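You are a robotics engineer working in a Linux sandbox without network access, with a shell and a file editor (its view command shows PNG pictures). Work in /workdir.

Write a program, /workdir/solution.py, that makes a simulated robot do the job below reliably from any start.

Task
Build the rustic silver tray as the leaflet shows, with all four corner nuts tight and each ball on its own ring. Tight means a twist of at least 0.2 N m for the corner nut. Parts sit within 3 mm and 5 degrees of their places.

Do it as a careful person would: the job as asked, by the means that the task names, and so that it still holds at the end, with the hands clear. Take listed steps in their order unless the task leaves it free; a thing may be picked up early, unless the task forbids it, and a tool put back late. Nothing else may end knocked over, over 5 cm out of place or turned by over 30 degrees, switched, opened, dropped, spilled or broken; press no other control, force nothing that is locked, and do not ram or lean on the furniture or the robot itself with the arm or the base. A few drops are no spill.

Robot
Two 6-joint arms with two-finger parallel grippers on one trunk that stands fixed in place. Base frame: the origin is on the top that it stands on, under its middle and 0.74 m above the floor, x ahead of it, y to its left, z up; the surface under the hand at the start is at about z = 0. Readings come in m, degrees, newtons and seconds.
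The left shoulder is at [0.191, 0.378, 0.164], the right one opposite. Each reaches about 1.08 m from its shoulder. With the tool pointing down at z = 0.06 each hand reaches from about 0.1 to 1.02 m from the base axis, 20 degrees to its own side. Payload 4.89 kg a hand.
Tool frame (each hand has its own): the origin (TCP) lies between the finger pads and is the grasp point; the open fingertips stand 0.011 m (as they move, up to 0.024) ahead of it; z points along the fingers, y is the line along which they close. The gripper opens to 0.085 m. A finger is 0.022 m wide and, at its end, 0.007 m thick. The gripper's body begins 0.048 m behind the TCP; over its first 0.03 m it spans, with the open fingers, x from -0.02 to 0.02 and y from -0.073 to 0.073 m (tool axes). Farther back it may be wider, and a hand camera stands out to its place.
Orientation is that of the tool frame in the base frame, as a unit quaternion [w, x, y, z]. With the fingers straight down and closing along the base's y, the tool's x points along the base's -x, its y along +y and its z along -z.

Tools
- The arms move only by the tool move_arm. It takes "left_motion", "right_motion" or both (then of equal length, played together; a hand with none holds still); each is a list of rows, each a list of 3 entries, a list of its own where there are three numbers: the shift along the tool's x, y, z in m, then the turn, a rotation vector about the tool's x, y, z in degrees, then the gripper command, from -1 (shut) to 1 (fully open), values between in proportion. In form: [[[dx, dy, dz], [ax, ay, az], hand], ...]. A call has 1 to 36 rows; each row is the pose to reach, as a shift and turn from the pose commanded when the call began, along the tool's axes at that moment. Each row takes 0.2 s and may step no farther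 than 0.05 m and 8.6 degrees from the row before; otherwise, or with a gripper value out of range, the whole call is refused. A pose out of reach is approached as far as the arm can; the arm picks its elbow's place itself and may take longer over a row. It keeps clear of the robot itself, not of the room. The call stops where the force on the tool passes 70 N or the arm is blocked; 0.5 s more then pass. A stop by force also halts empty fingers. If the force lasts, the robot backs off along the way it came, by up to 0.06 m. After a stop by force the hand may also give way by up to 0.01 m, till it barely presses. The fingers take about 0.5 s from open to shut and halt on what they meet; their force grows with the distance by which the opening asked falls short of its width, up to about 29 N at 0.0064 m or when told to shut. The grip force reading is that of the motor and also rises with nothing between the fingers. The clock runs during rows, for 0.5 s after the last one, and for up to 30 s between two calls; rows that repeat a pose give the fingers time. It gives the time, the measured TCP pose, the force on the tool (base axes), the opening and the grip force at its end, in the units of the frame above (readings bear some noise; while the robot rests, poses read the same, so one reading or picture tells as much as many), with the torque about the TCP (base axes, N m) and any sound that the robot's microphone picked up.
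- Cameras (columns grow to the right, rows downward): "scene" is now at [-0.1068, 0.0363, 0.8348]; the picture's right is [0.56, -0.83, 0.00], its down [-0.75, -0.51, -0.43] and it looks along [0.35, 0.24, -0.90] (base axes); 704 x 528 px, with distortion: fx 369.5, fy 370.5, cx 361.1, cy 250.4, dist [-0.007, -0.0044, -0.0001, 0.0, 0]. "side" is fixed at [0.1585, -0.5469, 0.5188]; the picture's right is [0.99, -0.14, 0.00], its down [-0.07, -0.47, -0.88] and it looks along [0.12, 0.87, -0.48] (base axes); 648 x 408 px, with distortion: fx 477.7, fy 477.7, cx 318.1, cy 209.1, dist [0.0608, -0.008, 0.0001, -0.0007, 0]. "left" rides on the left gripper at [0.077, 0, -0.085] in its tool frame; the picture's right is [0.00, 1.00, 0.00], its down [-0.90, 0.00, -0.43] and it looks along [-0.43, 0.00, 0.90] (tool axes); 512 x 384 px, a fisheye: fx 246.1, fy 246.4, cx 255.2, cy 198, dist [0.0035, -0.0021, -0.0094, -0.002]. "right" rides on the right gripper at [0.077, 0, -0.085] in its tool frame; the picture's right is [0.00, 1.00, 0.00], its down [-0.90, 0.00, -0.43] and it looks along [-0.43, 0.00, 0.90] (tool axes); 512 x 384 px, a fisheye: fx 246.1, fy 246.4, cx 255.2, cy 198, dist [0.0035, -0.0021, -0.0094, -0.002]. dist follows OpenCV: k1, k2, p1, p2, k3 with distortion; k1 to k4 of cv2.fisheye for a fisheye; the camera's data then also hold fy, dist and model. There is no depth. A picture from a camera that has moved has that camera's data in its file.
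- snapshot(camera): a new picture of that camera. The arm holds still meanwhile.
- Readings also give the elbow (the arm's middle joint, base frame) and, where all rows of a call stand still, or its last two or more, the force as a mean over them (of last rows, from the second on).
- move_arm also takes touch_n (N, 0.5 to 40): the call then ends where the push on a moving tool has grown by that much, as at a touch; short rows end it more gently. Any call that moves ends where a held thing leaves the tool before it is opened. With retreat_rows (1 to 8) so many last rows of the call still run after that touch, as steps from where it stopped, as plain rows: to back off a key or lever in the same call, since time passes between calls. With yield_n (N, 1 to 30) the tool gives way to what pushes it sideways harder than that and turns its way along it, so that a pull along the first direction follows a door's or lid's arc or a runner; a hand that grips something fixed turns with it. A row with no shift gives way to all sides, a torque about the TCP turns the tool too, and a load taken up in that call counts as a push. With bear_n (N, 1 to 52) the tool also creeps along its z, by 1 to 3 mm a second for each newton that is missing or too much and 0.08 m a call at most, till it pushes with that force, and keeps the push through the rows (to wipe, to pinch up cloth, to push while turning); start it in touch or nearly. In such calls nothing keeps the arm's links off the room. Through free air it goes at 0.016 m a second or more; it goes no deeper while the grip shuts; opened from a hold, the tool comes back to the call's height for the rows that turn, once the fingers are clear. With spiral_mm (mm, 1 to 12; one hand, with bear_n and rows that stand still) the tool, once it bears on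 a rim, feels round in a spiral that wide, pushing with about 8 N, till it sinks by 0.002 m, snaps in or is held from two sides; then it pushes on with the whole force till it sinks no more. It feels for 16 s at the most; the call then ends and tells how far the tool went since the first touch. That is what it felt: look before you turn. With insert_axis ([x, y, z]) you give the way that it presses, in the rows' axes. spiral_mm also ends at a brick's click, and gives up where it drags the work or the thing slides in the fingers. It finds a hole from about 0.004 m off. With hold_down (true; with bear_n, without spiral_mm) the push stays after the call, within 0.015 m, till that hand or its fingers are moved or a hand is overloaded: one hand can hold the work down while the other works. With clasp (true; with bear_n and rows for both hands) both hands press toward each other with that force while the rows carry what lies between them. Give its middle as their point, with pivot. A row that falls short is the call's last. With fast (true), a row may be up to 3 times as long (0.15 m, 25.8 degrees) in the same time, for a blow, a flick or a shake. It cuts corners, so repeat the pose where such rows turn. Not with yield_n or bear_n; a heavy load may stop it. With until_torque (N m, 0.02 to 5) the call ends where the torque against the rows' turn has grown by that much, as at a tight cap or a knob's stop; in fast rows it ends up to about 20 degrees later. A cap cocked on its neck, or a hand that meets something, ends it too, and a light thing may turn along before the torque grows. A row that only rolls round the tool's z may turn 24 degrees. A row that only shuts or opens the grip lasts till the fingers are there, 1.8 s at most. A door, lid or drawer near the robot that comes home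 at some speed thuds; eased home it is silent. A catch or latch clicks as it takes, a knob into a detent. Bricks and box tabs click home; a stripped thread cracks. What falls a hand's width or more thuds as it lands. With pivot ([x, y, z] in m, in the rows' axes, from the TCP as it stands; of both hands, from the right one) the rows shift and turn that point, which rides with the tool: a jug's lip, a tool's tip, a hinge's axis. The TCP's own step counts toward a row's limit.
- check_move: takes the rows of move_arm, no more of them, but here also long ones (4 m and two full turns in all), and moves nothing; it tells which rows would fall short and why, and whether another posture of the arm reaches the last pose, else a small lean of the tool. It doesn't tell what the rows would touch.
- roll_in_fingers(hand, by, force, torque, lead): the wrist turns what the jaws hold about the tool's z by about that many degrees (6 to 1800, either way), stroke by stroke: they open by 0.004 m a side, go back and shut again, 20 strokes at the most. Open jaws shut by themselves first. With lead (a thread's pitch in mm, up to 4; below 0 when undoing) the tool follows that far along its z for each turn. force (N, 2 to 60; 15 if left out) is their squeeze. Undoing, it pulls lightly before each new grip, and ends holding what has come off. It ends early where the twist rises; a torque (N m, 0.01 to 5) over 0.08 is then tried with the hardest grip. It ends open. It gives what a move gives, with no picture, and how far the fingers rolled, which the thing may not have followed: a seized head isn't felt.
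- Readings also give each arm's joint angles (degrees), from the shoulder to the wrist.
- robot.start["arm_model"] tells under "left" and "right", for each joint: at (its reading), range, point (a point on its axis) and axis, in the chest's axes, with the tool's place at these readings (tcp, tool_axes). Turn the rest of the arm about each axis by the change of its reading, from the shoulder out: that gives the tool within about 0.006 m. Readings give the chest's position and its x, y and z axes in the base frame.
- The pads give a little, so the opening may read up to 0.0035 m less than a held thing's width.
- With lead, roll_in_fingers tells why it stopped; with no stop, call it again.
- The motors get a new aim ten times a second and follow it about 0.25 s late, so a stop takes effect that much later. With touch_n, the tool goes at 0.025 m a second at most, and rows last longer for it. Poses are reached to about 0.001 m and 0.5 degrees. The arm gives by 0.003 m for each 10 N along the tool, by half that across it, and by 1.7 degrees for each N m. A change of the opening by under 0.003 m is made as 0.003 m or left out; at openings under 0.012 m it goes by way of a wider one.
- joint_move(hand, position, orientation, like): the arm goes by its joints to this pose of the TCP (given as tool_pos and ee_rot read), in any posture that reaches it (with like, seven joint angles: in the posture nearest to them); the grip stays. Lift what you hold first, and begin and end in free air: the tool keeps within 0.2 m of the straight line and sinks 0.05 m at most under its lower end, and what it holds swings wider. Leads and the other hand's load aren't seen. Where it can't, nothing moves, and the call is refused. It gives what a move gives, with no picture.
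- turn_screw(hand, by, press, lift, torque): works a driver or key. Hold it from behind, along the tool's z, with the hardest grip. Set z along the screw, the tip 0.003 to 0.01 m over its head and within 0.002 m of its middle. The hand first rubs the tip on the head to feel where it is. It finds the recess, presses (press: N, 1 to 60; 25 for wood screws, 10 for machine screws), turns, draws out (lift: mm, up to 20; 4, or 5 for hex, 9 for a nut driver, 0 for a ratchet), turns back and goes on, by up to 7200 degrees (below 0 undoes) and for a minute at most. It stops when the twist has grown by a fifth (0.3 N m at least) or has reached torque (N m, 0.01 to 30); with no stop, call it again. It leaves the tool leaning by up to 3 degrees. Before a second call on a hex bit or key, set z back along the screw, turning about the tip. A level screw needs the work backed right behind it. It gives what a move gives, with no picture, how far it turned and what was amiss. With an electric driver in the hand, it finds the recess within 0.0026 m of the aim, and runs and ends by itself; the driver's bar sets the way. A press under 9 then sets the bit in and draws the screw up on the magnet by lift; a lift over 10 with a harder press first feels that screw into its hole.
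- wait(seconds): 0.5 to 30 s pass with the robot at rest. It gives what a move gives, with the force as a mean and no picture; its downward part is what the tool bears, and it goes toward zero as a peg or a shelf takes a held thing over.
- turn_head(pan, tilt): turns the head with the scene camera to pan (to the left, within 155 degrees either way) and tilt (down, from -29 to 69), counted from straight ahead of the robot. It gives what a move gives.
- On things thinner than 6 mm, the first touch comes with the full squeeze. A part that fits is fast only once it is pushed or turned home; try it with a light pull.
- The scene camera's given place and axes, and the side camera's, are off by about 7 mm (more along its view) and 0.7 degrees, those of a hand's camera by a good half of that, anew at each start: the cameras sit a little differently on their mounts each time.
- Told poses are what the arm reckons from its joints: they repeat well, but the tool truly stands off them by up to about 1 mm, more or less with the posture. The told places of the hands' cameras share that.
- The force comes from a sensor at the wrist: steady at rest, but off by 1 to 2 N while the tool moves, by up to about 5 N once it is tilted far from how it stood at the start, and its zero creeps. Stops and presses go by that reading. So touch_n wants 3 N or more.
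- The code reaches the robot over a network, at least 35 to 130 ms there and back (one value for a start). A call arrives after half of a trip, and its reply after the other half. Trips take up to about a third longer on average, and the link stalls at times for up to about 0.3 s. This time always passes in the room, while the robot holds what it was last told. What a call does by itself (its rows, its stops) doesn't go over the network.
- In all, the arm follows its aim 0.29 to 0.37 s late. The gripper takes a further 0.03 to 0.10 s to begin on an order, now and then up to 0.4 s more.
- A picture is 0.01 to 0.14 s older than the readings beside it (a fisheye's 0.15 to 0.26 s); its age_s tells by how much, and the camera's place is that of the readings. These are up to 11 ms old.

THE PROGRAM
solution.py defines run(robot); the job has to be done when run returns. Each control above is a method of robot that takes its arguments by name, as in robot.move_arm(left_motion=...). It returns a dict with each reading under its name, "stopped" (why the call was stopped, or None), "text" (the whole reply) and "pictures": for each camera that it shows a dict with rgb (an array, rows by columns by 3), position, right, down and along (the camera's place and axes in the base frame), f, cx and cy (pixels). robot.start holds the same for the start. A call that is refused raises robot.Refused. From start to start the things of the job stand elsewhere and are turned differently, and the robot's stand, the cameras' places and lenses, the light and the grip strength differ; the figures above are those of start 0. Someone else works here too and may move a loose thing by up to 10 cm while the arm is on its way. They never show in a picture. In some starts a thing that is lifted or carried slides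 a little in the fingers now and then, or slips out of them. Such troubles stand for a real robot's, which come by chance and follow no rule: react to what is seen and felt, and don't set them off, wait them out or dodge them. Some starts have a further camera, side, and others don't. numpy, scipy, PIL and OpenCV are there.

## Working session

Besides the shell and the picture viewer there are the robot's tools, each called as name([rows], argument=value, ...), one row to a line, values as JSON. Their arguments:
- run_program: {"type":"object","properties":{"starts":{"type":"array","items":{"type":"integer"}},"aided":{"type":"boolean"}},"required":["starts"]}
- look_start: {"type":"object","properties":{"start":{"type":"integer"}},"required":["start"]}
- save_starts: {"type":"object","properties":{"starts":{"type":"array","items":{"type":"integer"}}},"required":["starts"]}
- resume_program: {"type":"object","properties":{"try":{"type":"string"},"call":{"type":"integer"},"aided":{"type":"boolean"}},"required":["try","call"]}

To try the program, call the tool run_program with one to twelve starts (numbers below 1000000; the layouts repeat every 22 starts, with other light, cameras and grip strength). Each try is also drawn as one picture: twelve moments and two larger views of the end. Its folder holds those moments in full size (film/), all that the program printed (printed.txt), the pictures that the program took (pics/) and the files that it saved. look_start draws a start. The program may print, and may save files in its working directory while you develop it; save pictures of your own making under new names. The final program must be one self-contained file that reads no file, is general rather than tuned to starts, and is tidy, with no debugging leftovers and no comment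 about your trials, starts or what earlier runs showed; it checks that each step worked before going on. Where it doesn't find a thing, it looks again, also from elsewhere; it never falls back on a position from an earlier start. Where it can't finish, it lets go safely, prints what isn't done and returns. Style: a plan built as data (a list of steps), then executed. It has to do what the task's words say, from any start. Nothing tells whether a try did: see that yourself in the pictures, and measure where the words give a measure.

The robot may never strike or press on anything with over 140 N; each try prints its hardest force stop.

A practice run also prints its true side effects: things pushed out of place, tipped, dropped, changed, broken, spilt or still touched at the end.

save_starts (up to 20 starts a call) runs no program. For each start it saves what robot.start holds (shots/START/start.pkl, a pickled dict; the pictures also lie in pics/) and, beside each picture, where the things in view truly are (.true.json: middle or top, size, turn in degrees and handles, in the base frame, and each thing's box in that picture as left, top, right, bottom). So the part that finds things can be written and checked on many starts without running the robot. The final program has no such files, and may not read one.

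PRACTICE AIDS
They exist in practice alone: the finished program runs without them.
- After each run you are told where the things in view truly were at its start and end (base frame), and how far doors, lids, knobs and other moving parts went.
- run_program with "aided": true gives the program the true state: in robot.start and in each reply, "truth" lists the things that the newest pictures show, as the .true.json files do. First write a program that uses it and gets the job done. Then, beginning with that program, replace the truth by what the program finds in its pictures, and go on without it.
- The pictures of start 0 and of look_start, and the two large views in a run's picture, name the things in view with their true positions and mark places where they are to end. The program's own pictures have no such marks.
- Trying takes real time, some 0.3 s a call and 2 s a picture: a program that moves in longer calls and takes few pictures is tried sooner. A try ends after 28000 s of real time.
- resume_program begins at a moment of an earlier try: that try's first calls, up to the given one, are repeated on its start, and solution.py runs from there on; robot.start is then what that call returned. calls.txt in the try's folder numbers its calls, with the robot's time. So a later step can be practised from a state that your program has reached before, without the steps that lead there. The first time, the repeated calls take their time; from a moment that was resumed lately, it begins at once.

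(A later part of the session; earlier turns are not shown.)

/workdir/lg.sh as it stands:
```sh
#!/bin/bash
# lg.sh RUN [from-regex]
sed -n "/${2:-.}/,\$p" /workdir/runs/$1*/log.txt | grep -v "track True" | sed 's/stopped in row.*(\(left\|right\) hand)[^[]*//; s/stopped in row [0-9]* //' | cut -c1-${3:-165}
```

run_program(starts=[27,30,33,36,37,38,40,44], aided=true)

```text
start 27: the program ran to its end; ended at 2272 s after 1023 calls; force stops 0; side effects: none; picture: runs/032_start27/film.png
truly, at the start (base frame, m): plank floor middle [0.318, -0.209, 0.035], turned -4.0 degrees; long slat middle [0.368, -0.02, 0.014], turned 0.0 degrees; long slat middle [0.368, 0.026, 0.014], turned 0.0 degrees; long slat middle [0.368, 0.072, 0.014], turned 0.0 degrees; long slat middle [0.368, 0.118, 0.014], turned 0.0 degrees; short slat middle [0.353, 0.164, 0.014], turned 0.0 degrees; short slat middle [0.353, 0.21, 0.014], turned 0.0 degrees; tray handle middle [0.353, -0.418, 0.03], turned 0.0 degrees; tray handle middle [0.353, -0.468, 0.03], turned 0.0 degrees; ball ring middle [0.225, -0.575, 0.016], turned 12.0 degrees; white plastered ball middle [0.258, -0.643, 0.033], turned -90.0 degrees; ball ring middle [0.349, -0.579, 0.016], turned -90.0 degrees; large silver ball middle [0.331, -0.643, 0.039], turned -90.0 degrees; ball ring middle [0.422, -0.579, 0.016], turned -90.0 degrees; small silver ball middle [0.404, -0.643, 0.029], turned -90.0 degrees; ball ring middle [0.495, -0.579, 0.016], turned -90.0 degrees
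truly, at the end (base frame, m): plank floor middle [0.368, -0.211, 0.035], turned -32.0 degrees; long slat middle [0.408, -0.147, 0.018], turned 148.0 degrees; long slat middle [0.408, -0.147, 0.042], turned 148.0 degrees; long slat middle [0.329, -0.275, 0.018], turned -32.0 degrees; long slat middle [0.329, -0.274, 0.042], turned 148.0 degrees; short slat middle [0.474, -0.277, 0.03], turned -122.0 degrees; short slat middle [0.262, -0.145, 0.03], turned -122.0 degrees; tray handle middle [0.262, -0.145, 0.07], turned 58.0 degrees; tray handle middle [0.475, -0.276, 0.07], turned -122.0 degrees; ball ring middle [0.401, -0.208, 0.02], turned 65.0 degrees; white plastered ball middle [0.306, -0.158, 0.044], turned 59.0 degrees; ball ring middle [0.335, -0.215, 0.02], turned -151.0 degrees; large silver ball middle [0.335, -0.215, 0.051], turned 164.0 degrees; ball ring middle [0.306, -0.158, 0.02], turned 29.0 degrees; small silver ball middle [0.401, -0.208, 0.04], turned -46.0 degrees; ball ring middle [0.431, -0.264, 0.02], turned 44.0 degrees
196 layer 2: short slat 2: the right arm did not get to [ 0.26 -0.14  0.13
817 ring 2: the right arm did not get to [ 0.34 -0.21  0.15]: stopped in r
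879 ring 3: the fingers missed the ring
real 1538

start 30: the program ran to its end; ended at 1182 s after 517 calls; force stops 0; side effects: none; picture: runs/032_start30/film.png
truly, at the start (base frame, m): plank floor middle [0.311, -0.226, 0.035], turned -163.0 degrees; long slat middle [0.368, -0.024, 0.014], turned 1.0 degrees; long slat middle [0.367, 0.022, 0.014], turned 1.0 degrees; long slat middle [0.366, 0.068, 0.014], turned 1.0 degrees; long slat middle [0.365, 0.114, 0.014], turned 1.0 degrees; short slat middle [0.349, 0.16, 0.014], turned 1.0 degrees; short slat middle [0.349, 0.206, 0.014], turned 1.0 degrees; tray handle middle [0.353, -0.418, 0.03], turned 0.0 degrees; tray handle middle [0.353, -0.468, 0.03], turned 0.0 degrees; ball ring middle [0.227, -0.559, 0.016], turned -90.0 degrees; white plastered ball middle [0.258, -0.643, 0.033], turned -90.0 degrees; ball ring middle [0.489, -0.472, 0.016], turned 83.0 degrees; large silver ball middle [0.331, -0.643, 0.039], turned -90.0 degrees; ball ring middle [0.422, -0.579, 0.016], turned -90.0 degrees; small silver ball middle [0.404, -0.643, 0.029], turned -90.0 degrees; ball ring middle [0.495, -0.579, 0.016], turned -90.0 degrees
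truly, at the end (base frame, m): plank floor middle [0.363, -0.213, 0.035], turned 141.0 degrees; long slat middle [0.315, -0.271, 0.018], turned 140.0 degrees; long slat middle [0.315, -0.271, 0.042], turned 140.0 degrees; long slat middle [0.411, -0.155, 0.018], turned 140.0 degrees; long slat middle [0.411, -0.155, 0.042], turned 140.0 degrees; short slat middle [0.267, -0.133, 0.03], turned 51.0 degrees; short slat middle [0.459, -0.293, 0.03], turned -129.0 degrees; tray handle middle [0.267, -0.134, 0.07], turned 51.0 degrees; tray handle middle [0.459, -0.293, 0.07], turned -130.0 degrees; ball ring middle [0.227, -0.559, 0.016], turned -90.0 degrees; white plastered ball middle [0.258, -0.643, 0.033], turned -90.0 degrees; ball ring middle [0.489, -0.472, 0.016], turned 83.0 degrees; large silver ball middle [0.331, -0.643, 0.039], turned -90.0 degrees; ball ring middle [0.422, -0.579, 0.016], turned -90.0 degrees; small silver ball middle [0.404, -0.643, 0.029], turned -90.0 degrees; ball ring middle [0.495, -0.579, 0.016], turned -90.0 degrees
498 cap nut 4: no arm can take the cap nut as it lies
500 cap nut 4: no arm can take the cap nut as it lies
509 cap nut 4: no arm can take the cap nut as it lies
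517 cap nut 4: no arm can take the cap nut as it lies
repeated trouble
real 857

start 33: the program ran to its end; ended at 1919 s after 816 calls; force stops 1, the hardest at 70 N; side effects: none; picture: runs/032_start33/film.png
truly, at the start (base frame, m): plank floor middle [0.294, -0.221, 0.035], turned 102.0 degrees; long slat middle [0.368, -0.02, 0.014], turned 0.0 degrees; long slat middle [0.368, 0.026, 0.014], turned 0.0 degrees; long slat middle [0.368, 0.072, 0.014], turned 0.0 degrees; long slat middle [0.368, 0.118, 0.014], turned 0.0 degrees; short slat middle [0.353, 0.164, 0.014], turned 0.0 degrees; short slat middle [0.353, 0.21, 0.014], turned 0.0 degrees; tray handle middle [0.353, -0.418, 0.03], turned 0.0 degrees; tray handle middle [0.353, -0.468, 0.03], turned 0.0 degrees; ball ring middle [0.276, -0.579, 0.016], turned -90.0 degrees; white plastered ball middle [0.258, -0.643, 0.033], turned -90.0 degrees; ball ring middle [0.336, -0.57, 0.016], turned -118.0 degrees; large silver ball middle [0.331, -0.643, 0.039], turned -90.0 degrees; ball ring middle [0.422, -0.579, 0.016], turned -90.0 degrees; small silver ball middle [0.404, -0.643, 0.029], turned -90.0 degrees; ball ring middle [0.495, -0.579, 0.016], turned -90.0 degrees
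truly, at the end (base frame, m): plank floor middle [0.458, -0.335, 0.04], turned 95.0 degrees; long slat middle [0.383, -0.341, 0.047], turned 95.0 degrees; long slat middle [0.532, -0.329, 0.046], turned -85.0 degrees; long slat middle [0.532, -0.329, 0.022], turned 94.0 degrees; long slat middle [0.383, -0.341, 0.023], turned 94.0 degrees; short slat middle [0.467, -0.459, 0.038], turned 5.0 degrees; short slat middle [0.448, -0.211, 0.031], turned 5.0 degrees; tray handle middle [0.448, -0.209, 0.071], turned 5.0 degrees; tray handle middle [0.468, -0.458, 0.077], turned 5.0 degrees; ball ring middle [0.268, -0.615, 0.016], turned -105.0 degrees; white plastered ball middle [0.234, -0.672, 0.033], turned -105.0 degrees; ball ring middle [0.328, -0.621, 0.016], turned -133.0 degrees; large silver ball middle [0.305, -0.691, 0.039], turned -105.0 degrees; ball ring middle [0.41, -0.65, 0.016], turned -104.0 degrees; small silver ball middle [0.375, -0.709, 0.029], turned -105.0 degrees; ball ring middle [0.48, -0.668, 0.016], turned -104.0 degrees
625 cap nut 4: the right arm did not get to [ 0.47 -0.5   0.07]: stopped i
639 cap nut 4: no arm can take the cap nut as it lies
676 cap nut 4: the right arm did not get to [ 0.47 -0.49  0.07]: stopped i
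718 cap nut 4: no arm can take the cap nut as it lies
757 cap nut 4: the fingers missed the cap nut on its side
780 cap nut 4: the fingers missed the cap nut
797 cap nut 4: no arm can take the cap nut as it lies
816 cap nut 4: no arm can take the cap nut as it lies
repeated trouble
real 1526

start 36: the program ran to its end; ended at 1814 s after 815 calls; force stops 0; side effects: none; picture: runs/032_start36/film.png
truly, at the start (base frame, m): plank floor middle [0.309, 0.328, 0.035], turned -90.0 degrees; long slat middle [0.315, 0.524, 0.014], turned 3.0 degrees; long slat middle [0.312, 0.57, 0.014], turned 3.0 degrees; long slat middle [0.309, 0.616, 0.014], turned 3.0 degrees; long slat middle [0.307, 0.662, 0.014], turned 3.0 degrees; short slat middle [0.289, 0.707, 0.014], turned 3.0 degrees; short slat middle [0.286, 0.753, 0.014], turned 3.0 degrees; tray handle middle [0.303, 0.132, 0.03], turned 0.0 degrees; tray handle middle [0.303, 0.082, 0.03], turned 0.0 degrees; ball ring middle [0.173, -0.019, 0.016], turned -47.0 degrees; white plastered ball middle [0.208, -0.093, 0.033], turned -90.0 degrees; ball ring middle [0.25, -0.033, 0.016], turned -89.0 degrees; large silver ball middle [0.281, -0.093, 0.039], turned -90.0 degrees; ball ring middle [0.372, -0.029, 0.016], turned -90.0 degrees; small silver ball middle [0.354, -0.093, 0.029], turned -90.0 degrees; ball ring middle [0.442, -0.002, 0.016], turned -122.0 degrees
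truly, at the end (base frame, m): plank floor middle [0.376, 0.322, 0.035], turned -91.0 degrees; long slat middle [0.301, 0.324, 0.018], turned -91.0 degrees; long slat middle [0.451, 0.321, 0.018], turned -90.0 degrees; long slat middle [0.45, 0.322, 0.042], turned 89.0 degrees; long slat middle [0.301, 0.323, 0.042], turned 89.0 degrees; short slat middle [0.378, 0.447, 0.03], turned 179.0 degrees; short slat middle [0.375, 0.198, 0.03], turned -1.0 degrees; tray handle middle [0.375, 0.198, 0.07], turned -1.0 degrees; tray handle middle [0.378, 0.447, 0.07], turned -1.0 degrees; ball ring middle [0.388, 0.404, 0.02], turned 72.0 degrees; white plastered ball middle [0.388, 0.404, 0.044], turned -1.0 degrees; ball ring middle [0.363, 0.241, 0.02], turned 90.0 degrees; large silver ball middle [0.356, 0.349, 0.051], turned -76.0 degrees; ball ring middle [0.356, 0.349, 0.02], turned 44.0 degrees; small silver ball middle [0.396, 0.295, 0.04], turned -106.0 degrees; ball ring middle [0.396, 0.295, 0.02], turned -124.0 degrees
57 layer 1: long slat 1: the long slat lies far off its place in the fing
315 cap nut 1: no arm can take the cap nut as it lies
324 cap nut 1: no arm can take the cap nut as it lies
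343 cap nut 1: no arm can take the cap nut as it lies
real 1360

start 37: the program ran to its end; ended at 1746 s after 754 calls; force stops 0; side effects: tray handle0 is still touched; picture: runs/032_start37/film.png
truly, at the start (base frame, m): plank floor middle [0.305, -0.3, 0.035], turned 169.0 degrees; long slat middle [0.368, -0.12, 0.014], turned 0.0 degrees; long slat middle [0.368, -0.074, 0.014], turned 0.0 degrees; long slat middle [0.368, -0.028, 0.014], turned 0.0 degrees; long slat middle [0.368, 0.018, 0.014], turned 0.0 degrees; short slat middle [0.353, 0.064, 0.014], turned 0.0 degrees; short slat middle [0.353, 0.11, 0.014], turned 0.0 degrees; tray handle middle [0.352, -0.48, 0.028], turned 165.0 degrees; tray handle middle [0.353, -0.568, 0.03], turned 0.0 degrees; ball ring middle [0.276, -0.679, 0.016], turned -90.0 degrees; white plastered ball middle [0.258, -0.743, 0.033], turned -90.0 degrees; ball ring middle [0.349, -0.679, 0.016], turned -90.0 degrees; large silver ball middle [0.331, -0.743, 0.039], turned -90.0 degrees; ball ring middle [0.422, -0.679, 0.016], turned -90.0 degrees; small silver ball middle [0.404, -0.743, 0.029], turned -90.0 degrees; ball ring middle [0.495, -0.679, 0.016], turned -90.0 degrees
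truly, at the end (base frame, m): plank floor middle [0.283, -0.58, 0.051], turned 110.0 degrees; long slat middle [0.353, -0.554, 0.056], turned -70.0 degrees; long slat middle [0.214, -0.606, 0.059], turned -70.0 degrees; long slat middle [0.353, -0.556, 0.032], turned -70.0 degrees; long slat middle [0.213, -0.608, 0.035], turned -70.0 degrees; short slat middle [0.24, -0.464, 0.035], turned -160.0 degrees; short slat middle [0.325, -0.697, 0.056], turned -160.0 degrees; tray handle middle [0.24, -0.46, 0.074], turned 21.0 degrees; tray handle middle [0.325, -0.693, 0.096], turned -160.0 degrees; ball ring middle [0.28, -0.694, 0.016], turned -89.0 degrees; white plastered ball middle [0.263, -0.763, 0.037], turned -114.0 degrees; ball ring middle [0.35, -0.691, 0.016], turned -100.0 degrees; large silver ball middle [0.335, -0.747, 0.039], turned -89.0 degrees; ball ring middle [0.425, -0.682, 0.016], turned -89.0 degrees; small silver ball middle [0.408, -0.746, 0.029], turned -89.0 degrees; ball ring middle [0.498, -0.681, 0.016], turned -89.0 degrees
145 layer 2: short slat 2: the fingers missed the short slat
256 layer 4: handle 1: the handle does not go down to its place
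516 cap nut 3: no arm can take the cap nut as it lies
531 cap nut 3: no arm can take the cap nut as it lies
548 cap nut 3: no arm can take the cap nut as it lies
712 cap nut 4: the right arm did not get to [ 0.26 -0.63  0.07]: stopped i
719 cap nut 4: the right arm did not get to [-0.36 -0.66  0.3 ]: stopped i
742 cap nut 4: the right arm did not get to [-0.36 -0.66  0.3 ]: stopped i
745 cap nut 4: the right arm did not get to [-0.36 -0.66  0.3 ]: stopped i
748 cap nut 4: the right arm did not get to [-0.36 -0.66  0.3 ]: stopped i
751 cap nut 4: the right arm did not get to [-0.36 -0.66  0.3 ]: stopped i
754 cap nut 4: the right arm did not get to [-0.36 -0.66  0.3 ]: stopped i
repeated trouble
real 1404

start 38: the program ran to its end; ended at 421 s after 149 calls; force stops 0; side effects: none; picture: runs/032_start38/film.png
truly, at the start (base frame, m): plank floor middle [0.299, 0.356, 0.035], turned 10.0 degrees; long slat middle [0.318, 0.53, 0.014], turned 0.0 degrees; long slat middle [0.318, 0.576, 0.014], turned 0.0 degrees; long slat middle [0.318, 0.622, 0.014], turned 0.0 degrees; long slat middle [0.318, 0.668, 0.014], turned 0.0 degrees; short slat middle [0.303, 0.714, 0.014], turned 0.0 degrees; short slat middle [0.298, 0.787, 0.014], turned -166.0 degrees; tray handle middle [0.303, 0.132, 0.03], turned 0.0 degrees; tray handle middle [0.303, 0.082, 0.03], turned 0.0 degrees; ball ring middle [0.226, -0.029, 0.016], turned -90.0 degrees; white plastered ball middle [0.208, -0.093, 0.033], turned -90.0 degrees; ball ring middle [0.299, -0.029, 0.016], turned -90.0 degrees; large silver ball middle [0.281, -0.093, 0.039], turned -90.0 degrees; ball ring middle [0.372, -0.029, 0.016], turned -90.0 degrees; small silver ball middle [0.365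, -0.125, 0.028], turned -115.0 degrees; ball ring middle [0.445, -0.029, 0.016], turned -90.0 degrees
truly, at the end (base frame, m): plank floor middle [0.376, 0.33, 0.035], turned 79.0 degrees; long slat middle [0.318, 0.53, 0.014], turned 0.0 degrees; long slat middle [0.318, 0.576, 0.014], turned 0.0 degrees; long slat middle [0.404, 0.41, 0.024], turned 44.0 degrees; long slat middle [0.318, 0.668, 0.014], turned 0.0 degrees; short slat middle [0.303, 0.714, 0.014], turned 0.0 degrees; short slat middle [0.298, 0.787, 0.014], turned -166.0 degrees; tray handle middle [0.303, 0.132, 0.03], turned 0.0 degrees; tray handle middle [0.303, 0.082, 0.03], turned 0.0 degrees; ball ring middle [0.226, -0.029, 0.016], turned -90.0 degrees; white plastered ball middle [0.208, -0.093, 0.033], turned -90.0 degrees; ball ring middle [0.299, -0.029, 0.016], turned -90.0 degrees; large silver ball middle [0.281, -0.093, 0.039], turned -90.0 degrees; ball ring middle [0.372, -0.029, 0.016], turned -90.0 degrees; small silver ball middle [0.365, -0.125, 0.028], turned -115.0 degrees; ball ring middle [0.445, -0.029, 0.016], turned -90.0 degrees
107 layer 1: long slat 1: the tray is not in sight
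121 layer 1: long slat 1: the tray is not in sight
135 layer 1: long slat 1: the tray is not in sight
149 layer 1: long slat 1: the tray is not in sight
repeated trouble
real 424

start 40: the program ran to its end; ended at 1561 s after 659 calls; force stops 1, the hardest at 70 N; side effects: tray ball0 on the floor; tray ball3 broken; picture: runs/032_start40/film.png
truly, at the start (base frame, m): plank floor middle [0.295, 0.359, 0.035], turned -12.0 degrees; long slat middle [0.318, 0.53, 0.014], turned 0.0 degrees; long slat middle [0.318, 0.576, 0.014], turned 0.0 degrees; long slat middle [0.318, 0.622, 0.014], turned 0.0 degrees; long slat middle [0.318, 0.668, 0.014], turned 0.0 degrees; short slat middle [0.303, 0.714, 0.014], turned 0.0 degrees; short slat middle [0.303, 0.76, 0.014], turned 0.0 degrees; tray handle middle [0.303, 0.132, 0.03], turned 0.0 degrees; tray handle middle [0.303, 0.082, 0.03], turned 0.0 degrees; ball ring middle [0.226, -0.029, 0.016], turned -90.0 degrees; white plastered ball middle [0.175, -0.098, 0.031], turned -78.0 degrees; ball ring middle [0.299, -0.029, 0.016], turned -90.0 degrees; large silver ball middle [0.281, -0.093, 0.039], turned -90.0 degrees; ball ring middle [0.372, -0.029, 0.016], turned -90.0 degrees; small silver ball middle [0.354, -0.093, 0.029], turned -90.0 degrees; ball ring middle [0.445, -0.029, 0.016], turned -90.0 degrees
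truly, at the end (base frame, m): plank floor middle [0.563, 0.159, 0.132], turned -164.0 degrees; long slat middle [0.537, 0.229, 0.136], turned -164.0 degrees; long slat middle [0.58, 0.085, 0.135], turned 16.0 degrees; long slat middle [0.597, 0.09, 0.12], turned -164.0 degrees; long slat middle [0.554, 0.234, 0.121], turned 17.0 degrees; short slat middle [0.494, 0.138, 0.03], turned -73.0 degrees; short slat middle [0.641, 0.182, 0.227], turned 107.0 degrees; tray handle middle [0.463, 0.129, 0.054], turned -73.0 degrees; tray handle middle [0.611, 0.172, 0.252], turned 107.0 degrees; ball ring middle [0.212, -0.034, 0.016], turned -90.0 degrees; white plastered ball middle [-1.035, -0.155, -0.717], turned -92.0 degrees; ball ring middle [0.285, -0.034, 0.016], turned -90.0 degrees; large silver ball middle [0.267, -0.098, 0.039], turned -90.0 degrees; ball ring middle [0.358, -0.033, 0.016], turned -90.0 degrees; small silver ball middle [0.34, -0.098, 0.029], turned -90.0 degrees; ball ring middle [0.431, -0.033, 0.016], turned -90.0 degrees
282 cap nut 1: the left arm did not get to [0.44 0.07 0.09]: stopped in ro
491 cap nut 3: the cap nut came off the post
584 cap nut 4: the right arm did not get to [0.43 0.07 0.08]: stopped in r
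585 cap nut 4: the left arm did not get to [-0.35  0.66  0.3 ]: stopped in
602 cap nut 4: no arm can take the cap nut as it lies
630 cap nut 4: no arm can take the cap nut as it lies
653 cap nut 4: no arm can take the cap nut as it lies
659 cap nut 4: no arm can take the cap nut as it lies
repeated trouble
real 1322

start 44: the program ran to its end; ended at 1056 s after 274 calls; force stops 0; side effects: none; picture: runs/032_start44/film.png
truly, at the start (base frame, m): plank floor middle [0.296, 0.332, 0.035], turned -89.0 degrees; long slat middle [0.318, 0.53, 0.014], turned 0.0 degrees; long slat middle [0.318, 0.576, 0.014], turned 0.0 degrees; long slat middle [0.318, 0.622, 0.014], turned 0.0 degrees; long slat middle [0.318, 0.668, 0.014], turned 0.0 degrees; short slat middle [0.303, 0.714, 0.014], turned 0.0 degrees; short slat middle [0.353, 0.778, 0.014], turned 174.0 degrees; tray handle middle [0.303, 0.132, 0.03], turned 0.0 degrees; tray handle middle [0.303, 0.082, 0.03], turned 0.0 degrees; ball ring middle [0.177, -0.024, 0.016], turned 119.0 degrees; white plastered ball middle [0.208, -0.093, 0.033], turned -90.0 degrees; ball ring middle [0.299, -0.029, 0.016], turned -90.0 degrees; large silver ball middle [0.281, -0.093, 0.039], turned -90.0 degrees; ball ring middle [0.372, -0.029, 0.016], turned -90.0 degrees; small silver ball middle [0.354, -0.093, 0.029], turned -90.0 degrees; ball ring middle [0.445, -0.029, 0.016], turned -90.0 degrees
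truly, at the end (base frame, m): plank floor middle [0.377, 0.34, 0.035], turned -93.0 degrees; long slat middle [0.452, 0.337, 0.018], turned -93.0 degrees; long slat middle [0.302, 0.344, 0.018], turned 87.0 degrees; long slat middle [0.32, 0.625, 0.014], turned 180.0 degrees; long slat middle [0.318, 0.668, 0.014], turned 0.0 degrees; short slat middle [0.395, 0.491, 0.011], turned 178.0 degrees; short slat middle [0.37, 0.216, 0.03], turned 177.0 degrees; tray handle middle [0.303, 0.132, 0.03], turned 0.0 degrees; tray handle middle [0.303, 0.082, 0.03], turned 0.0 degrees; ball ring middle [0.177, -0.024, 0.016], turned 119.0 degrees; white plastered ball middle [0.208, -0.093, 0.033], turned -90.0 degrees; ball ring middle [0.299, -0.029, 0.016], turned -90.0 degrees; large silver ball middle [0.281, -0.093, 0.039], turned -90.0 degrees; ball ring middle [0.372, -0.029, 0.016], turned -90.0 degrees; small silver ball middle [0.354, -0.093, 0.029], turned -90.0 degrees; ball ring middle [0.445, -0.029, 0.016], turned -90.0 degrees
57 layer 1: long slat 1: the long slat lies far off its place in the fing
75 layer 1: long slat 1: the left arm did not get to [0.45 0.31 0.1 ]: st
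174 layer 2: short slat 2: no arm can take the short slat as it lies
214 layer 2: short slat 2: no arm can take the short slat as it lies
258 layer 2: short slat 2: no arm can take the short slat as it lies
274 layer 2: short slat 2: no arm can take the short slat as it lies
repeated trouble
real 1410
```

```bash
cd /workdir; for s in 27 30 33 36 37 38 40 44; do echo "--- $s"; grep -c SABOTAGE runs/032_start$s/log.txt; grep SABOTAGE runs/032_start$s/log.txt | cut -c1-90; done; ./lg.sh 032_start30 "step 13" 260
```

```text
--- 27
9
[98]   SABOTAGE long slat (326.1,-275.0,101.0 y-31.82 t0.3)
[122]   SABOTAGE long slat (334.5,-247.5,105.0 y147.22 t2.2)
[219]   SABOTAGE short slat (302.6,-37.3,105.9 y-142.50 t0.3)
[336]   SABOTAGE handle (354.1,-418.2,58.6 y-179.66 t0.2)
[354]   SABOTAGE handle (358.7,-281.1,133.8 y28.03 t0.6)
[447]   SABOTAGE cap nut (404.5,-522.2,57.1 y120.00 t0.5)
[692]   SABOTAGE cap nut (356.8,-542.2,100.5 y-150.04 t0.2)
[707]   SABOTAGE cap nut (302.2,-535.5,58.1 y150.20 t0.5)
[857]   SABOTAGE ring (401.9,-283.3,122.2 y-135.23 t0.1)
--- 30
1
[395]   SABOTAGE cap nut (386.6,-288.2,114.0 y-138.06 t0.3)
--- 33
5
[177]   SABOTAGE long slat (437.8,-121.5,104.4 y-119.73 t0.3)
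[496]   SABOTAGE cap nut (301.2,-129.5,125.1 y-170.36 t0.3)
[660]   SABOTAGE cap nut (216.3,-606.5,55.4 y134.97 t0.2)
[680]   SABOTAGE cap nut (403.9,-523.2,65.3 y89.99 t0.3)
[697]   SABOTAGE cap nut (321.8,-361.9,125.0 y-169.90 t0.2)
--- 36
2
[254]   SABOTAGE handle (378.4,446.6,124.4 y179.57 t0.2)
[694]   SABOTAGE ring (396.2,294.6,76.9 y179.54 t0.3)
--- 37
2
[300]   SABOTAGE handle (387.9,-386.3,111.4 y142.14 t3.8)
[497]   SABOTAGE cap nut (241.3,-329.9,125.3 y83.68 t0.1)
--- 38
1
[89]   SABOTAGE long slat (337.6,356.1,103.2 y-110.02 t0.1)
--- 40
3
[187]   SABOTAGE long slat (357.6,493.1,104.9 y-24.39 t0.3)
[368]   SABOTAGE cap nut (466.1,179.8,108.6 y-179.43 t0.2)
[458]   SABOTAGE cap nut (377.8,331.0,131.8 y162.75 t0.2)
--- 44
1
[154]   SABOTAGE short slat (382.5,466.6,100.4 y-3.45 t0.1)
[489] == step 13 cap nut 4 clock 1053.3 real 743
[498]   note 
[498]   note cap nut on its side(511.6,-300.3,1.9 y-154.68 t0.0)0.52
[498]   looked round cap nut [ 505. -281.] missing False TILTED 
[498]   made room ['cap nut(504.8,-280.6,7.2 y-0.00 t0.0)']
[498] ## cap nut 4: no arm can take the cap nut as it lies
[500]   made room ['cap nut on its side(511.6,-300.3,1.9 y-154.68 t0.0)']
[500] ## cap nut 4: no arm can take the cap nut as it lies
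[509]   note 
[509]   note cap nut on its side(511.0,-297.3,10.0 y76.83 t0.0)0.42 cap nut on its side(525.8,-237.0,39.9 y9.78 t0.0)0.39
[509]   looked round cap nut [ 365. -214.] missing False TILTED 
[509]   searched cap nut missing False
[509]   made room ['cap nut on its side(525.8,-237.0,39.9 y9.78 t0.0)']
[509] ## cap nut 4: no arm can take the cap nut as it lies
[517]   note 
[517]   note cap nut(516.9,-300.1,0.7 y-0.00 t0.0)0.56
[517]   looked round cap nut [ 511. -297.] missing False TILTED 
[517]   made room ['cap nut on its side(511.0,-297.3,10.0 y76.83 t0.0)']
[517] ## cap nut 4: no arm can take the cap nut as it lies
```

```bash
cd /workdir; ./lg.sh 032_start30 "step 11" 260 | head -32; grep snapshot runs/032_start30/calls.txt | awk '{print $1}' | tail -40 | tr '\n' ' '
```

```text
[315] == step 11 cap nut 2 clock 677.3 real 522
[315] choose cap nut right cost 3.51 (427.4,-518.6,7.7 y-0.00 t0.0) tool (427.4,-518.6,35.1 y-0.00 t0.0) -> (313.3,-75.8,87.5 y50.77 t0.0)
[319]   examine True (427.8,-518.3,7.4 y-0.00 t0.0) 0.60
[326]   held [-1.46  0.02 27.48 -0.   -0.   -0.  ] 0.47 gap 0.0268 
[326]   carry 0.16
[328]   held [-1.46  0.02 27.48 -0.   -0.    0.  ] 0.47 gap 0.0268 
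[330]   held [-1.46  0.02 27.48 -0.   -0.    0.  ] 0.47 gap 0.0268 
[330]   misfit 0.60 line_up 0.47 [-0.49  0.35 16.22 -0.05 -0.1   0.  ]
[333]   held [-1.46  0.02 27.48 -0.   -0.    0.  ] 0.47 gap 0.0268 
[333]   misfit 0.10 line_up 0.47 [ 0.1   0.01 16.71  0.01 -0.26  0.02]
[334]   touch (312.4,-76.4,94.3 y50.82 t0.3) dz 9.8
[334]   pressed True 6.8 misfit 0.20
[378]   torque stop 0.14 [0.01, -0.12, 0.01] [0.17, 0.07, -0.18]
[381]   twist 0.19
[382]   twist 0.32
[382]   screwed held z 60.1 grip 39.5 F[-1.  -0.7  0.6] M[ 0.   -0.22  0.33] gap 0.0268
[384] ## done: cap nut 2
[384] == step 12 cap nut 3 clock 827.3 real 606
[384] choose cap nut right cost 3.81 (476.6,-524.1,7.4 y-0.00 t0.0) tool (476.6,-524.1,34.9 y30.00 t0.0) -> (218.6,-191.7,87.5 y50.80 t0.0)
[388]   examine True (478.0,-523.0,7.3 y-0.00 t0.0) 0.59
[393]   held [-2.28  0.33 28.08 -0.   -0.   -0.  ] 0.52 gap 0.0268 
[393]   carry 0.13
[395]   SABOTAGE cap nut (386.6,-288.2,114.0 y-138.06 t0.3)
[395] ## cap nut 3: slipped (sabotage)
[401]   note 
[401]   note cap nut(504.8,-280.6,7.2 y-0.00 t0.0)0.40
[401]   looked round cap nut [ 387. -288.] missing False TILTED 
[408]   regain False
[408] choose cap nut right cost 5.24 (232.9,-507.7,7.8 y-0.00 t0.0) tool (238.0,-516.5,37.7 y-60.00 t24.0) RELAY cap nut (340.4,-518.2,36.8 y30.00 t24.0)
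[412]   examine True (232.7,-508.7,8.0 y-0.00 t0.0) 0.60
[417]   held [ -2.79   0.14  32.18  -0.   -24.    -0.  ] 0.59 gap 0.0268 
[417]   carry 0.13
223 228 230 234 240 242 244 246 248 253 255 260 264 317 319 326 328 330 333 386 388 393 399 401 403 410 412 417 423 425 430 432 434 436 496 498 507 509 515 517 
```

```bash
cd /workdir; ./lg.sh 032_start33 "step 12" 230 | grep -v "twist\|misfit\|held \[" 
```

```text
[470] == step 12 cap nut 3 clock 1037.6 real 900
[470] choose cap nut right cost 3.20 (253.8,-523.7,7.5 y-0.00 t0.0) tool (257.9,-526.1,36.7 y-30.00 t12.0) RELAY cap nut (470.4,-496.5,35.9 y-180.00 t12.0)
[474]   examine True (258.4,-523.8,7.7 y-0.00 t0.0) 0.63
[479]   carry 0.13
[481]   touch (471.1,-496.6,36.8 y179.85 t12.1) dz 6.9
[483] choose cap nut right cost 3.73 (474.9,-497.0,7.6 y-0.15 t0.3) tool (474.9,-496.9,35.1 y-0.15 t0.2) -> (277.7,-113.0,87.5 y9.98 t0.0)
[487]   examine True (476.0,-497.2,7.6 y-0.15 t0.3) 0.59
[494]   carry 0.13
[495]   SOUND ['heard: thud']
[496]   SABOTAGE cap nut (301.2,-129.5,125.1 y-170.36 t0.3)
[496] ## cap nut 3: slipped (sabotage)
[502]   note 
[502]   note cap nut(360.0,-177.4,8.3 y-0.00 t0.0)0.46 cap nut on its side(351.4,-123.0,5.9 y21.57 t0.0)0.38 cap nut(368.2,-107.9,77.7 y-0.00 t0.0)0.36
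[502]   looked round cap nut [ 301. -130.] missing False TILTED long slat(299,-236,42 y100.0 t180)
[509]   regain False
[509] choose cap nut left cost 3.93 (360.0,-177.4,8.3 y-0.00 t0.0) tool (360.0,-177.4,35.8 y45.00 t0.0) -> (279.1,-114.0,87.5 y-170.32 t0.0)
[516]   examine True (359.9,-178.5,10.9 y-0.00 t0.0) 0.53
[521]   carry 0.13
[533]   touch (280.4,-115.1,97.3 y-170.24 t0.1) dz 12.2
[579]   torque stop 0.14 [0.11, -0.12, -0.24] [0.14, -0.03, -0.02]
[594]   screwed held z 58.7 grip 22.6 F[ 0.3 -0.6 -0.1] M[0.07 0.05 0.22] gap 0.0269
[596] ## done: cap nut 3
[596] == step 13 cap nut 4 clock 1309.3 real 1060
[596] choose cap nut right cost 4.20 (368.2,-107.9,77.7 y-0.00 t0.0) tool (368.2,-107.9,105.2 y15.00 t0.0) -> (321.6,-361.8,87.5 y9.98 t0.0)
[607]   note 
[607]   note cap nut on its side(284.6,-143.4,41.3 y-70.13 t0.0)0.38 cap nut on its side(456.2,-63.9,-1.3 y48.16 t0.0)0.37
[607]   looked round cap nut [ 368. -108.] missing False TILTED long slat(300,-238,42 y100.0 t180)
[607]   examine False (368.2,-107.9,77.7 y-0.00 t0.0) 0.36
[607] choose cap nut right cost 7.56 (284.6,-143.4,41.3 y-70.13 t0.0) tool (288.8,-155.1,72.8 y-70.13 t34.0) RELAY cap nut on its side (467.2,-496.5,44.8 y0.00 t21.0)
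[611]   examine False (282.3,-141.7,35.4 y-73.16 t0.0) 0.40
[611] choose cap nut right cost 7.84 (282.3,-141.7,35.4 y-73.16 t0.0) tool (285.9,-153.6,66.8 y-73.16 t34.0) RELAY cap nut on its side (467.2,-496.5,44.8 y0.00 t21.0)
[615]   examine False (282.6,-140.8,31.9 y-78.87 t0.0) 0.38
[615] choose cap nut right cost 7.11 (282.6,-140.8,31.9 y-78.87 t0.0) tool (285.0,-153.0,63.4 y-78.87 t34.0) RELAY cap nut on its side (467.2,-496.5,44.8 y0.00 t21.0)
[619]   examine True (283.0,-140.2,28.1 y-80.16 t0.0) 0.43
[624]   carry 0.16
[625]   SOUND ['heard: thud']
[625]   STOP 
[625] ## cap nut 4: the right arm did not get to [ 0.47 -0.5   0.07]: 
[631]   note 
[631]   note cap nut on its side(574.2,-305.8,15.1 y-87.51 t0.0)0.43
[631]   looked round cap nut [ 456. -360.] missing False TILTED long slat(384,-369,47 y96.0 t178)
[639]   note 
[639]   note 
[639]   looked round cap nut [ 351. -123.] missing False TILTED long slat(384,-369,47 y96.0 t178)
[639]   made room ['cap nut on its side(351.4,-123.0,5.9 y21.57 t0.0)']
[639] ## cap nut 4: no arm can take the cap nut as it lies
[641] choose cap nut right cost 3.23 (224.1,-580.6,7.5 y-0.00 t0.0) tool (228.2,-583.0,36.7 y-30.00 t12.0) RELAY cap nut (470.4,-496.5,35.9 y-180.00 t12.0)
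[651]   note white ball(233.0,-673.1,8.5 y-0.00 t0.0)0.94 gold ball(447.0,-729.9,6.2 y-0.00 t0.0)0.91 white ball(303.1,-702.0,7.5 y-0.00 t0.0)0.61 ring(409.8,-651.4,7.6 y-0.00 t0.0)0.82 ring(328.5,-620.8,9.7 y-0.00 t0.0)0.77 ring(
[651]   note large silver ball(304.5,-691.8,10.1 y-0.00 t0.0)0.86 cap nut(216.3,-606.1,5.5 y-0.00 t0.0)0.56
[651]   looked round cap nut [ 224. -581.] missing False TILTED long slat(384,-369,47 y96.0 t178)
[651]   examine False (224.1,-580.6,7.5 y-0.00 t0.0) 0.43
[651] choose cap nut right cost 3.28 (216.3,-606.1,5.5 y-0.00 t0.0) tool (219.7,-609.4,34.8 y-45.00 t12.0) RELAY cap nut (470.4,-496.5,35.9 y-180.00 t12.0)
[655]   examine True (216.4,-606.5,7.4 y-0.00 t0.0) 0.57
[660]   SABOTAGE cap nut (216.3,-606.5,55.4 y134.97 t0.2)
[660] ## cap nut 4: slipped (sabotage)
[666]   note white ball(233.4,-672.9,9.1 y-0.00 t0.0)0.96 gold ball(447.5,-729.7,6.0 y-0.00 t0.0)0.92 white ball(304.9,-700.5,7.9 y-0.00 t0.0)0.61 ring(409.9,-651.2,7.8 y-0.00 t0.0)0.84 ring(481.1,-669.2,6.8 y-0.00 t0.0)0.76 ring(
[666]   note large silver ball(304.6,-691.8,10.1 y-0.00 t0.0)0.89 cap nut(213.8,-612.0,6.7 y-0.00 t0.0)0.57
[666]   looked round cap nut [ 216. -607.] missing False TILTED long slat(384,-369,47 y96.0 t178)
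[666] choose cap nut right cost 3.62 (213.8,-612.0,6.7 y-0.00 t0.0) tool (217.1,-615.4,35.9 y135.00 t12.0) RELAY cap nut (471.8,-493.2,35.9 y-45.00 t12.0)
[670]   examine True (213.6,-612.1,7.6 y-0.00 t0.0) 0.59
[675]   carry 0.13
[676]   STOP 
[676] ## cap nut 4: the right arm did not get to [ 0.47 -0.49  0.07]: 
[678]   carry 0.13
[679]   SOUND ['heard: thud']
[680]   SABOTAGE cap nut (403.9,-523.2,65.3 y89.99 t0.3)
[680] ## cap nut 4: slipped (sabotage)
[686]   note ring(409.3,-651.8,7.1 y-0.00 t0.0)0.76 ring(480.5,-669.8,7.1 y-0.00 t0.0)0.74
[686]   note cap nut(424.1,-516.4,7.1 y-0.00 t0.0)0.59
[686]   looked round cap nut [ 404. -523.] missing False TILTED long slat(383,-352,47 y95.0 t178)
[686] choose cap nut right cost 3.67 (424.1,-516.4,7.1 y-0.00 t0.0) tool (424.1,-516.4,34.6 y75.00 t0.0) -> (321.6,-361.8,87.5 y9.98 t0.0)
[690]   examine True (424.3,-516.4,7.8 y-0.00 t0.0) 0.56
[695]   carry 0.13
[696]   SOUND ['heard: thud']
[697]   SABOTAGE cap nut (321.8,-361.9,125.0 y-169.90 t0.2)
[697] ## cap nut 4: slipped (sabotage)
[703]   note 
[703]   note 
[703]   looked round cap nut [ 322. -362.] missing False TILTED long slat(383,-352,47 y95.0 t178)
[705]   track False 1 (373.9,-225.7,0.0 y-80.02 t0.0) 0.92
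[710]   regain False
[710] choose cap nut right cost 6.61 (456.2,-63.9,-1.3 y48.16 t0.0) tool (458.8,-61.0,30.0 y48.16 t12.0) RELAY cap nut on its side (466.2,-505.5,37.6 y45.00 t43.0)
[718]   note 
[718]   note 
[718]   looked round cap nut [456. -64.] missing False TILTED long slat(383,-352,47 y95.0 t178)
[718]   examine False (456.2,-63.9,-1.3 y48.16 t0.0) 0.37
[718]   made room ['cap nut on its side(574.2,-305.8,15.1 y-87.51 t0.0)']
[718] ## cap nut 4: no arm can take the cap nut as it lies
[722]   track False 1 (373.9,-225.7,0.0 y-80.02 t0.0) 0.92
[728]   regain False
[732]   note 
[732]   note cap nut on its side(333.3,-379.4,0.7 y-72.87 t0.0)0.51 cap nut(380.4,-241.6,6.2 y-0.00 t0.0)0.42 cap nut on its side(439.0,-247.1,19.4 y16.30 t0.0)0.40
[732]   looked round cap nut [ 374. -226.] missing False TILTED long slat(383,-352,47 y95.0 t178)
[732]   searched cap nut missing False
[732] choose cap nut left cost 4.13 (380.4,-241.6,6.2 y-0.00 t0.0) tool (380.4,-241.6,33.6 y-0.00 t0.0) -> (321.6,-361.8,87.5 y-170.02 t0.0)
[743]   note 
[743]   note cap nut on its side(334.5,-383.2,-4.2 y-63.22 t0.0)0.46
[743]   looked round cap nut [ 380. -242.] missing False TILTED long slat(383,-352,47 y95.0 t178)
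[743]   examine False (380.4,-241.6,6.2 y-0.00 t0.0) 0.42
[743] choose cap nut right cost 8.53 (334.5,-383.2,-4.2 y-63.22 t0.0) tool (340.1,-394.3,27.2 y-63.22 t34.0) RELAY cap nut on its side (469.5,-502.2,44.8 y45.00 t21.0)
[749]   examine True (334.9,-382.7,-3.3 y-62.28 t0.0) 0.37
[751]   touch (340.4,-393.9,49.9 y-62.43 t34.0) dz 21.8
[757]   note 
[757]   note cap nut(331.3,-379.4,-5.3 y-0.00 t0.0)0.47
[757]   looked round cap nut [ 335. -383.] missing False TILTED long slat(386,-351,47 y96.0 t178)
[757] ## cap nut 4: the fingers missed the cap nut on its side
[761]   track False 1 (373.9,-225.7,0.0 y-80.02 t0.0) 0.92
[767]   regain False
[767] choose cap nut right cost 6.69 (331.3,-379.4,-5.3 y-0.00 t0.0) tool (331.3,-384.1,25.8 y90.00 t12.0) RELAY cap nut (471.8,-499.9,35.9 y45.00 t12.0)
[771]   examine True (328.9,-375.4,-8.1 y-0.00 t0.0) 0.40
[774]   touch (329.3,-380.0,32.8 y89.66 t11.9) dz 7.0
[780]   note 
[780]   note 
[780]   looked round cap nut [ 329. -375.] missing False TILTED long slat(386,-351,47 y96.0 t178)
[780] ## cap nut 4: the fingers missed the cap nut
[784]   track False 1 (373.9,-225.7,0.0 y-80.02 t0.0) 0.92
[789]   regain False
[797]   note 
[797]   note cap nut on its side(549.3,-183.8,7.2 y-10.47 t0.0)0.48 cap nut on its side(371.7,-254.1,14.5 y-68.04 t0.0)0.37
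[797]   looked round cap nut [ 439. -247.] missing False TILTED long slat(383,-341,47 y95.0 t178)
[797]   made room ['cap nut on its side(439.0,-247.1,19.4 y16.30 t0.0)']
[797] ## cap nut 4: no arm can take the cap nut as it lies
[803]   track False 1 (373.9,-225.7,0.0 y-80.02 t0.0) 0.92
[808]   regain False
[808] choose cap nut right cost 6.08 (371.7,-254.1,14.5 y-68.04 t0.0) tool (376.3,-265.7,45.9 y-68.04 t34.0) RELAY cap nut on its side (469.5,-502.2,44.8 y45.00 t21.0)
[816]   note 
[816]   note cap nut on its side(334.3,-380.0,-2.6 y-62.59 t0.0)0.49
[816]   looked round cap nut [ 372. -254.] missing False TILTED long slat(383,-341,47 y95.0 t178)
[816]   examine False (371.7,-254.1,14.5 y-68.04 t0.0) 0.37
[816]   made room ['cap nut on its side(334.3,-380.0,-2.6 y-62.59 t0.0)']
[816] ## cap nut 4: no arm can take the cap nut as it lies
```

```bash
cd /workdir; ./lg.sh 032_start37 "step 12" 230 | grep -v "twist\|misfit\|held \[" | head -75
```

```text
[470] == step 12 cap nut 3 clock 963.4 real 746
[470] choose cap nut right cost 1.45 (304.0,-622.9,7.5 y-0.00 t0.0) tool (304.0,-622.9,35.0 y30.00 t0.0) RELAY cap nut (320.0,175.0,27.5 y-180.00 t0.0)
[474]   examine True (303.8,-623.3,8.1 y-0.00 t0.0) 0.57
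[479]   carry 0.13
[481]   touch (320.8,175.6,27.7 y-180.00 t0.2) dz 6.5
[483] choose cap nut left cost 4.02 (319.8,174.9,0.5 y0.00 t0.2) tool (319.9,175.0,28.0 y0.00 t0.1) -> (239.8,-329.9,87.5 y-96.56 t0.0)
[490]   examine True (319.6,174.5,0.4 y0.00 t0.2) 0.62
[495]   carry 0.13
[497]   SABOTAGE cap nut (241.3,-329.9,125.3 y83.68 t0.1)
[497] ## cap nut 3: slipped (sabotage)
[502]   note 
[502]   note cap nut on its side(262.3,-330.9,49.0 y-108.27 t0.0)0.41 cap nut on its side(283.2,-190.8,53.3 y166.01 t0.0)0.37
[502]   looked round cap nut [ 241. -330.] missing False TILTED 
[510]   regain False
[516]   note 
[516]   note cap nut on its side(265.4,-325.3,43.8 y-175.24 t0.0)0.43 cap nut on its side(275.5,-186.9,13.7 y172.65 t0.0)0.42
[516]   looked round cap nut [ 283. -191.] missing False TILTED 
[516]   made room ['cap nut on its side(262.3,-330.9,49.0 y-108.27 t0.0)', 'cap nut on its side(283.2,-190.8,53.3 y166.01 t0.0)']
[516] ## cap nut 3: no arm can take the cap nut as it lies
[525]   regain False
[531]   note 
[531]   note cap nut(325.5,-239.4,7.9 y-0.00 t0.0)0.37
[531]   looked round cap nut [ 265. -325.] missing False TILTED 
[531]   made room ['cap nut on its side(265.4,-325.3,43.8 y-175.24 t0.0)', 'cap nut on its side(275.5,-186.9,13.7 y172.65 t0.0)']
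[531] ## cap nut 3: no arm can take the cap nut as it lies
[540]   regain False
[540] choose cap nut left cost 6.77 (325.5,-239.4,7.9 y-0.00 t0.0) tool (325.5,-239.4,35.4 y90.00 t0.0) -> (240.1,-331.5,87.5 y83.89 t0.0)
[548]   note 
[548]   note cap nut on its side(266.2,-342.8,14.3 y-100.18 t0.0)0.38
[548]   looked round cap nut [ 325. -239.] missing False TILTED 
[548]   examine False (325.5,-239.4,7.9 y-0.00 t0.0) 0.37
[548]   made room ['cap nut on its side(266.2,-342.8,14.3 y-100.18 t0.0)']
[548] ## cap nut 3: no arm can take the cap nut as it lies
[557]   regain False
[557] choose cap nut right cost 1.47 (403.5,-624.3,7.5 y-0.00 t0.0) tool (403.5,-624.3,35.0 y-60.00 t0.0) RELAY cap nut (319.6,174.5,27.9 y30.00 t0.0)
[563]   examine True (404.0,-622.9,8.0 y-0.00 t0.0) 0.56
[569]   carry 0.13
[571]   touch (318.6,173.4,27.4 y30.13 t0.1) dz 5.3
[573] choose cap nut left cost 6.06 (319.4,174.1,-0.3 y-149.87 t0.1) tool (319.4,174.1,27.2 y0.13 t0.1) -> (240.0,-331.3,87.5 y83.73 t0.0)
[580]   examine True (318.8,172.6,-0.1 y-149.87 t0.1) 0.65
[585]   carry 0.13
[593]   touch (239.4,-330.8,95.0 y83.35 t0.3) dz 10.2
[667]   torque stop 0.14 [-0.11, -0.09, -0.25] [-0.01, 0.24, -0.01]
[670]   screwed held z 59.6 grip 39.0 F[-0.3  0.8  0.3] M[-0.1  -0.08  0.33] gap 0.0266
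[672] ## done: cap nut 3
[672] == step 13 cap nut 4 clock 1472.5 real 1093
[679]   note 
[679]   note cap nut on its side(487.6,-207.1,16.4 y174.28 t0.0)0.40 cap nut(327.4,-239.6,9.1 y-0.00 t0.0)0.36 cap nut on its side(267.5,-307.5,13.8 y-7.45 t0.0)0.36
[679]   looked round cap nut [ 373. -270.] missing False TILTED 
[679]   searched cap nut missing False
[679] choose cap nut right cost 3.72 (327.4,-239.6,9.1 y-0.00 t0.0) tool (327.4,-239.6,36.6 y75.00 t0.0) -> (488.8,-358.2,87.5 y-96.29 t0.0)
[687]   note 
[687]   note cap nut on its side(266.8,-302.6,4.3 y-98.03 t0.0)0.44
[687]   looked round cap nut [ 327. -240.] missing False TILTED 
[687]   examine False (327.4,-239.6,9.1 y-0.00 t0.0) 0.36
[687] choose cap nut left cost 9.37 (487.6,-207.1,16.4 y174.28 t0.0) tool (475.2,-205.9,47.8 y174.28 t34.0) RELAY cap nut on its side (266.9,179.0,38.1 y-150.00 t21.0)
[693]   examine False (483.1,-206.6,20.9 y174.81 t0.0) 0.49
[693] choose cap nut right cost 7.67 (483.1,-206.6,20.9 y174.81 t0.0) tool (470.8,-205.4,52.3 y174.81 t34.0) RELAY cap nut on its side (256.1,-630.8,45.3 y75.00 t21.0)
[700]   examine False (481.4,-207.1,26.7 y172.56 t0.0) 0.46
[700] choose cap nut right cost 6.66 (481.4,-207.1,26.7 y172.56 t0.0) tool (473.1,-206.0,58.6 y-7.44 t24.0) RELAY cap nut on its side (260.9,-633.3,42.2 y-75.00 t31.0)
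[704]   examine True (481.3,-208.0,25.4 y171.66 t0.0) 0.44
[711]   carry 0.13
[712]   STOP 
[712] ## cap nut 4: the right arm did not get to [ 0.26 -0.63  0.07]: 
[718]   note gold ball(478.3,-745.3,6.2 y-0.00 t0.0)0.86 ring(495.6,-679.7,7.0 y-0.00 t0.0)0.72 ring(422.4,-679.6,6.9 y-0.00 t0.0)0.61
[718]   note small silver ball(404.5,-743.4,8.8 y-0.00 t0.0)0.73 large silver ball(331.3,-744.2,10.4 y-0.00 t0.0)0.67 small silver ball(257.9,-744.3,17.9 y-0.00 t0.0)0.57
[718]   looked round cap nut [ 305. -601.] missing False TILTED plank floor(279,-560,49 y106.0 t5); long slat(350,-538,54 y-74.0 t5); long slat(208,-581,58 y-74.0 t5); long slat(351,-540,30 y-74.0 t5); long slat(207,-583,34 y-74.0
[719]   STOP 
[719] ## cap nut 4: the right arm did not get to [-0.36 -0.66  0.3 ]: 
[725]   note 
[725]   note 
[729]   note 
[729]   note 
[729]   looked round cap nut [ 373. -270.] missing True TILTED long slat(350,-547,55 y-73.0 t5); long slat(351,-549,31 y-73.0 t5); short slat(243,-450,34 y-163.0 t5); tray handle(243,-447,74 y17.0 t5)
[731]   note 
```

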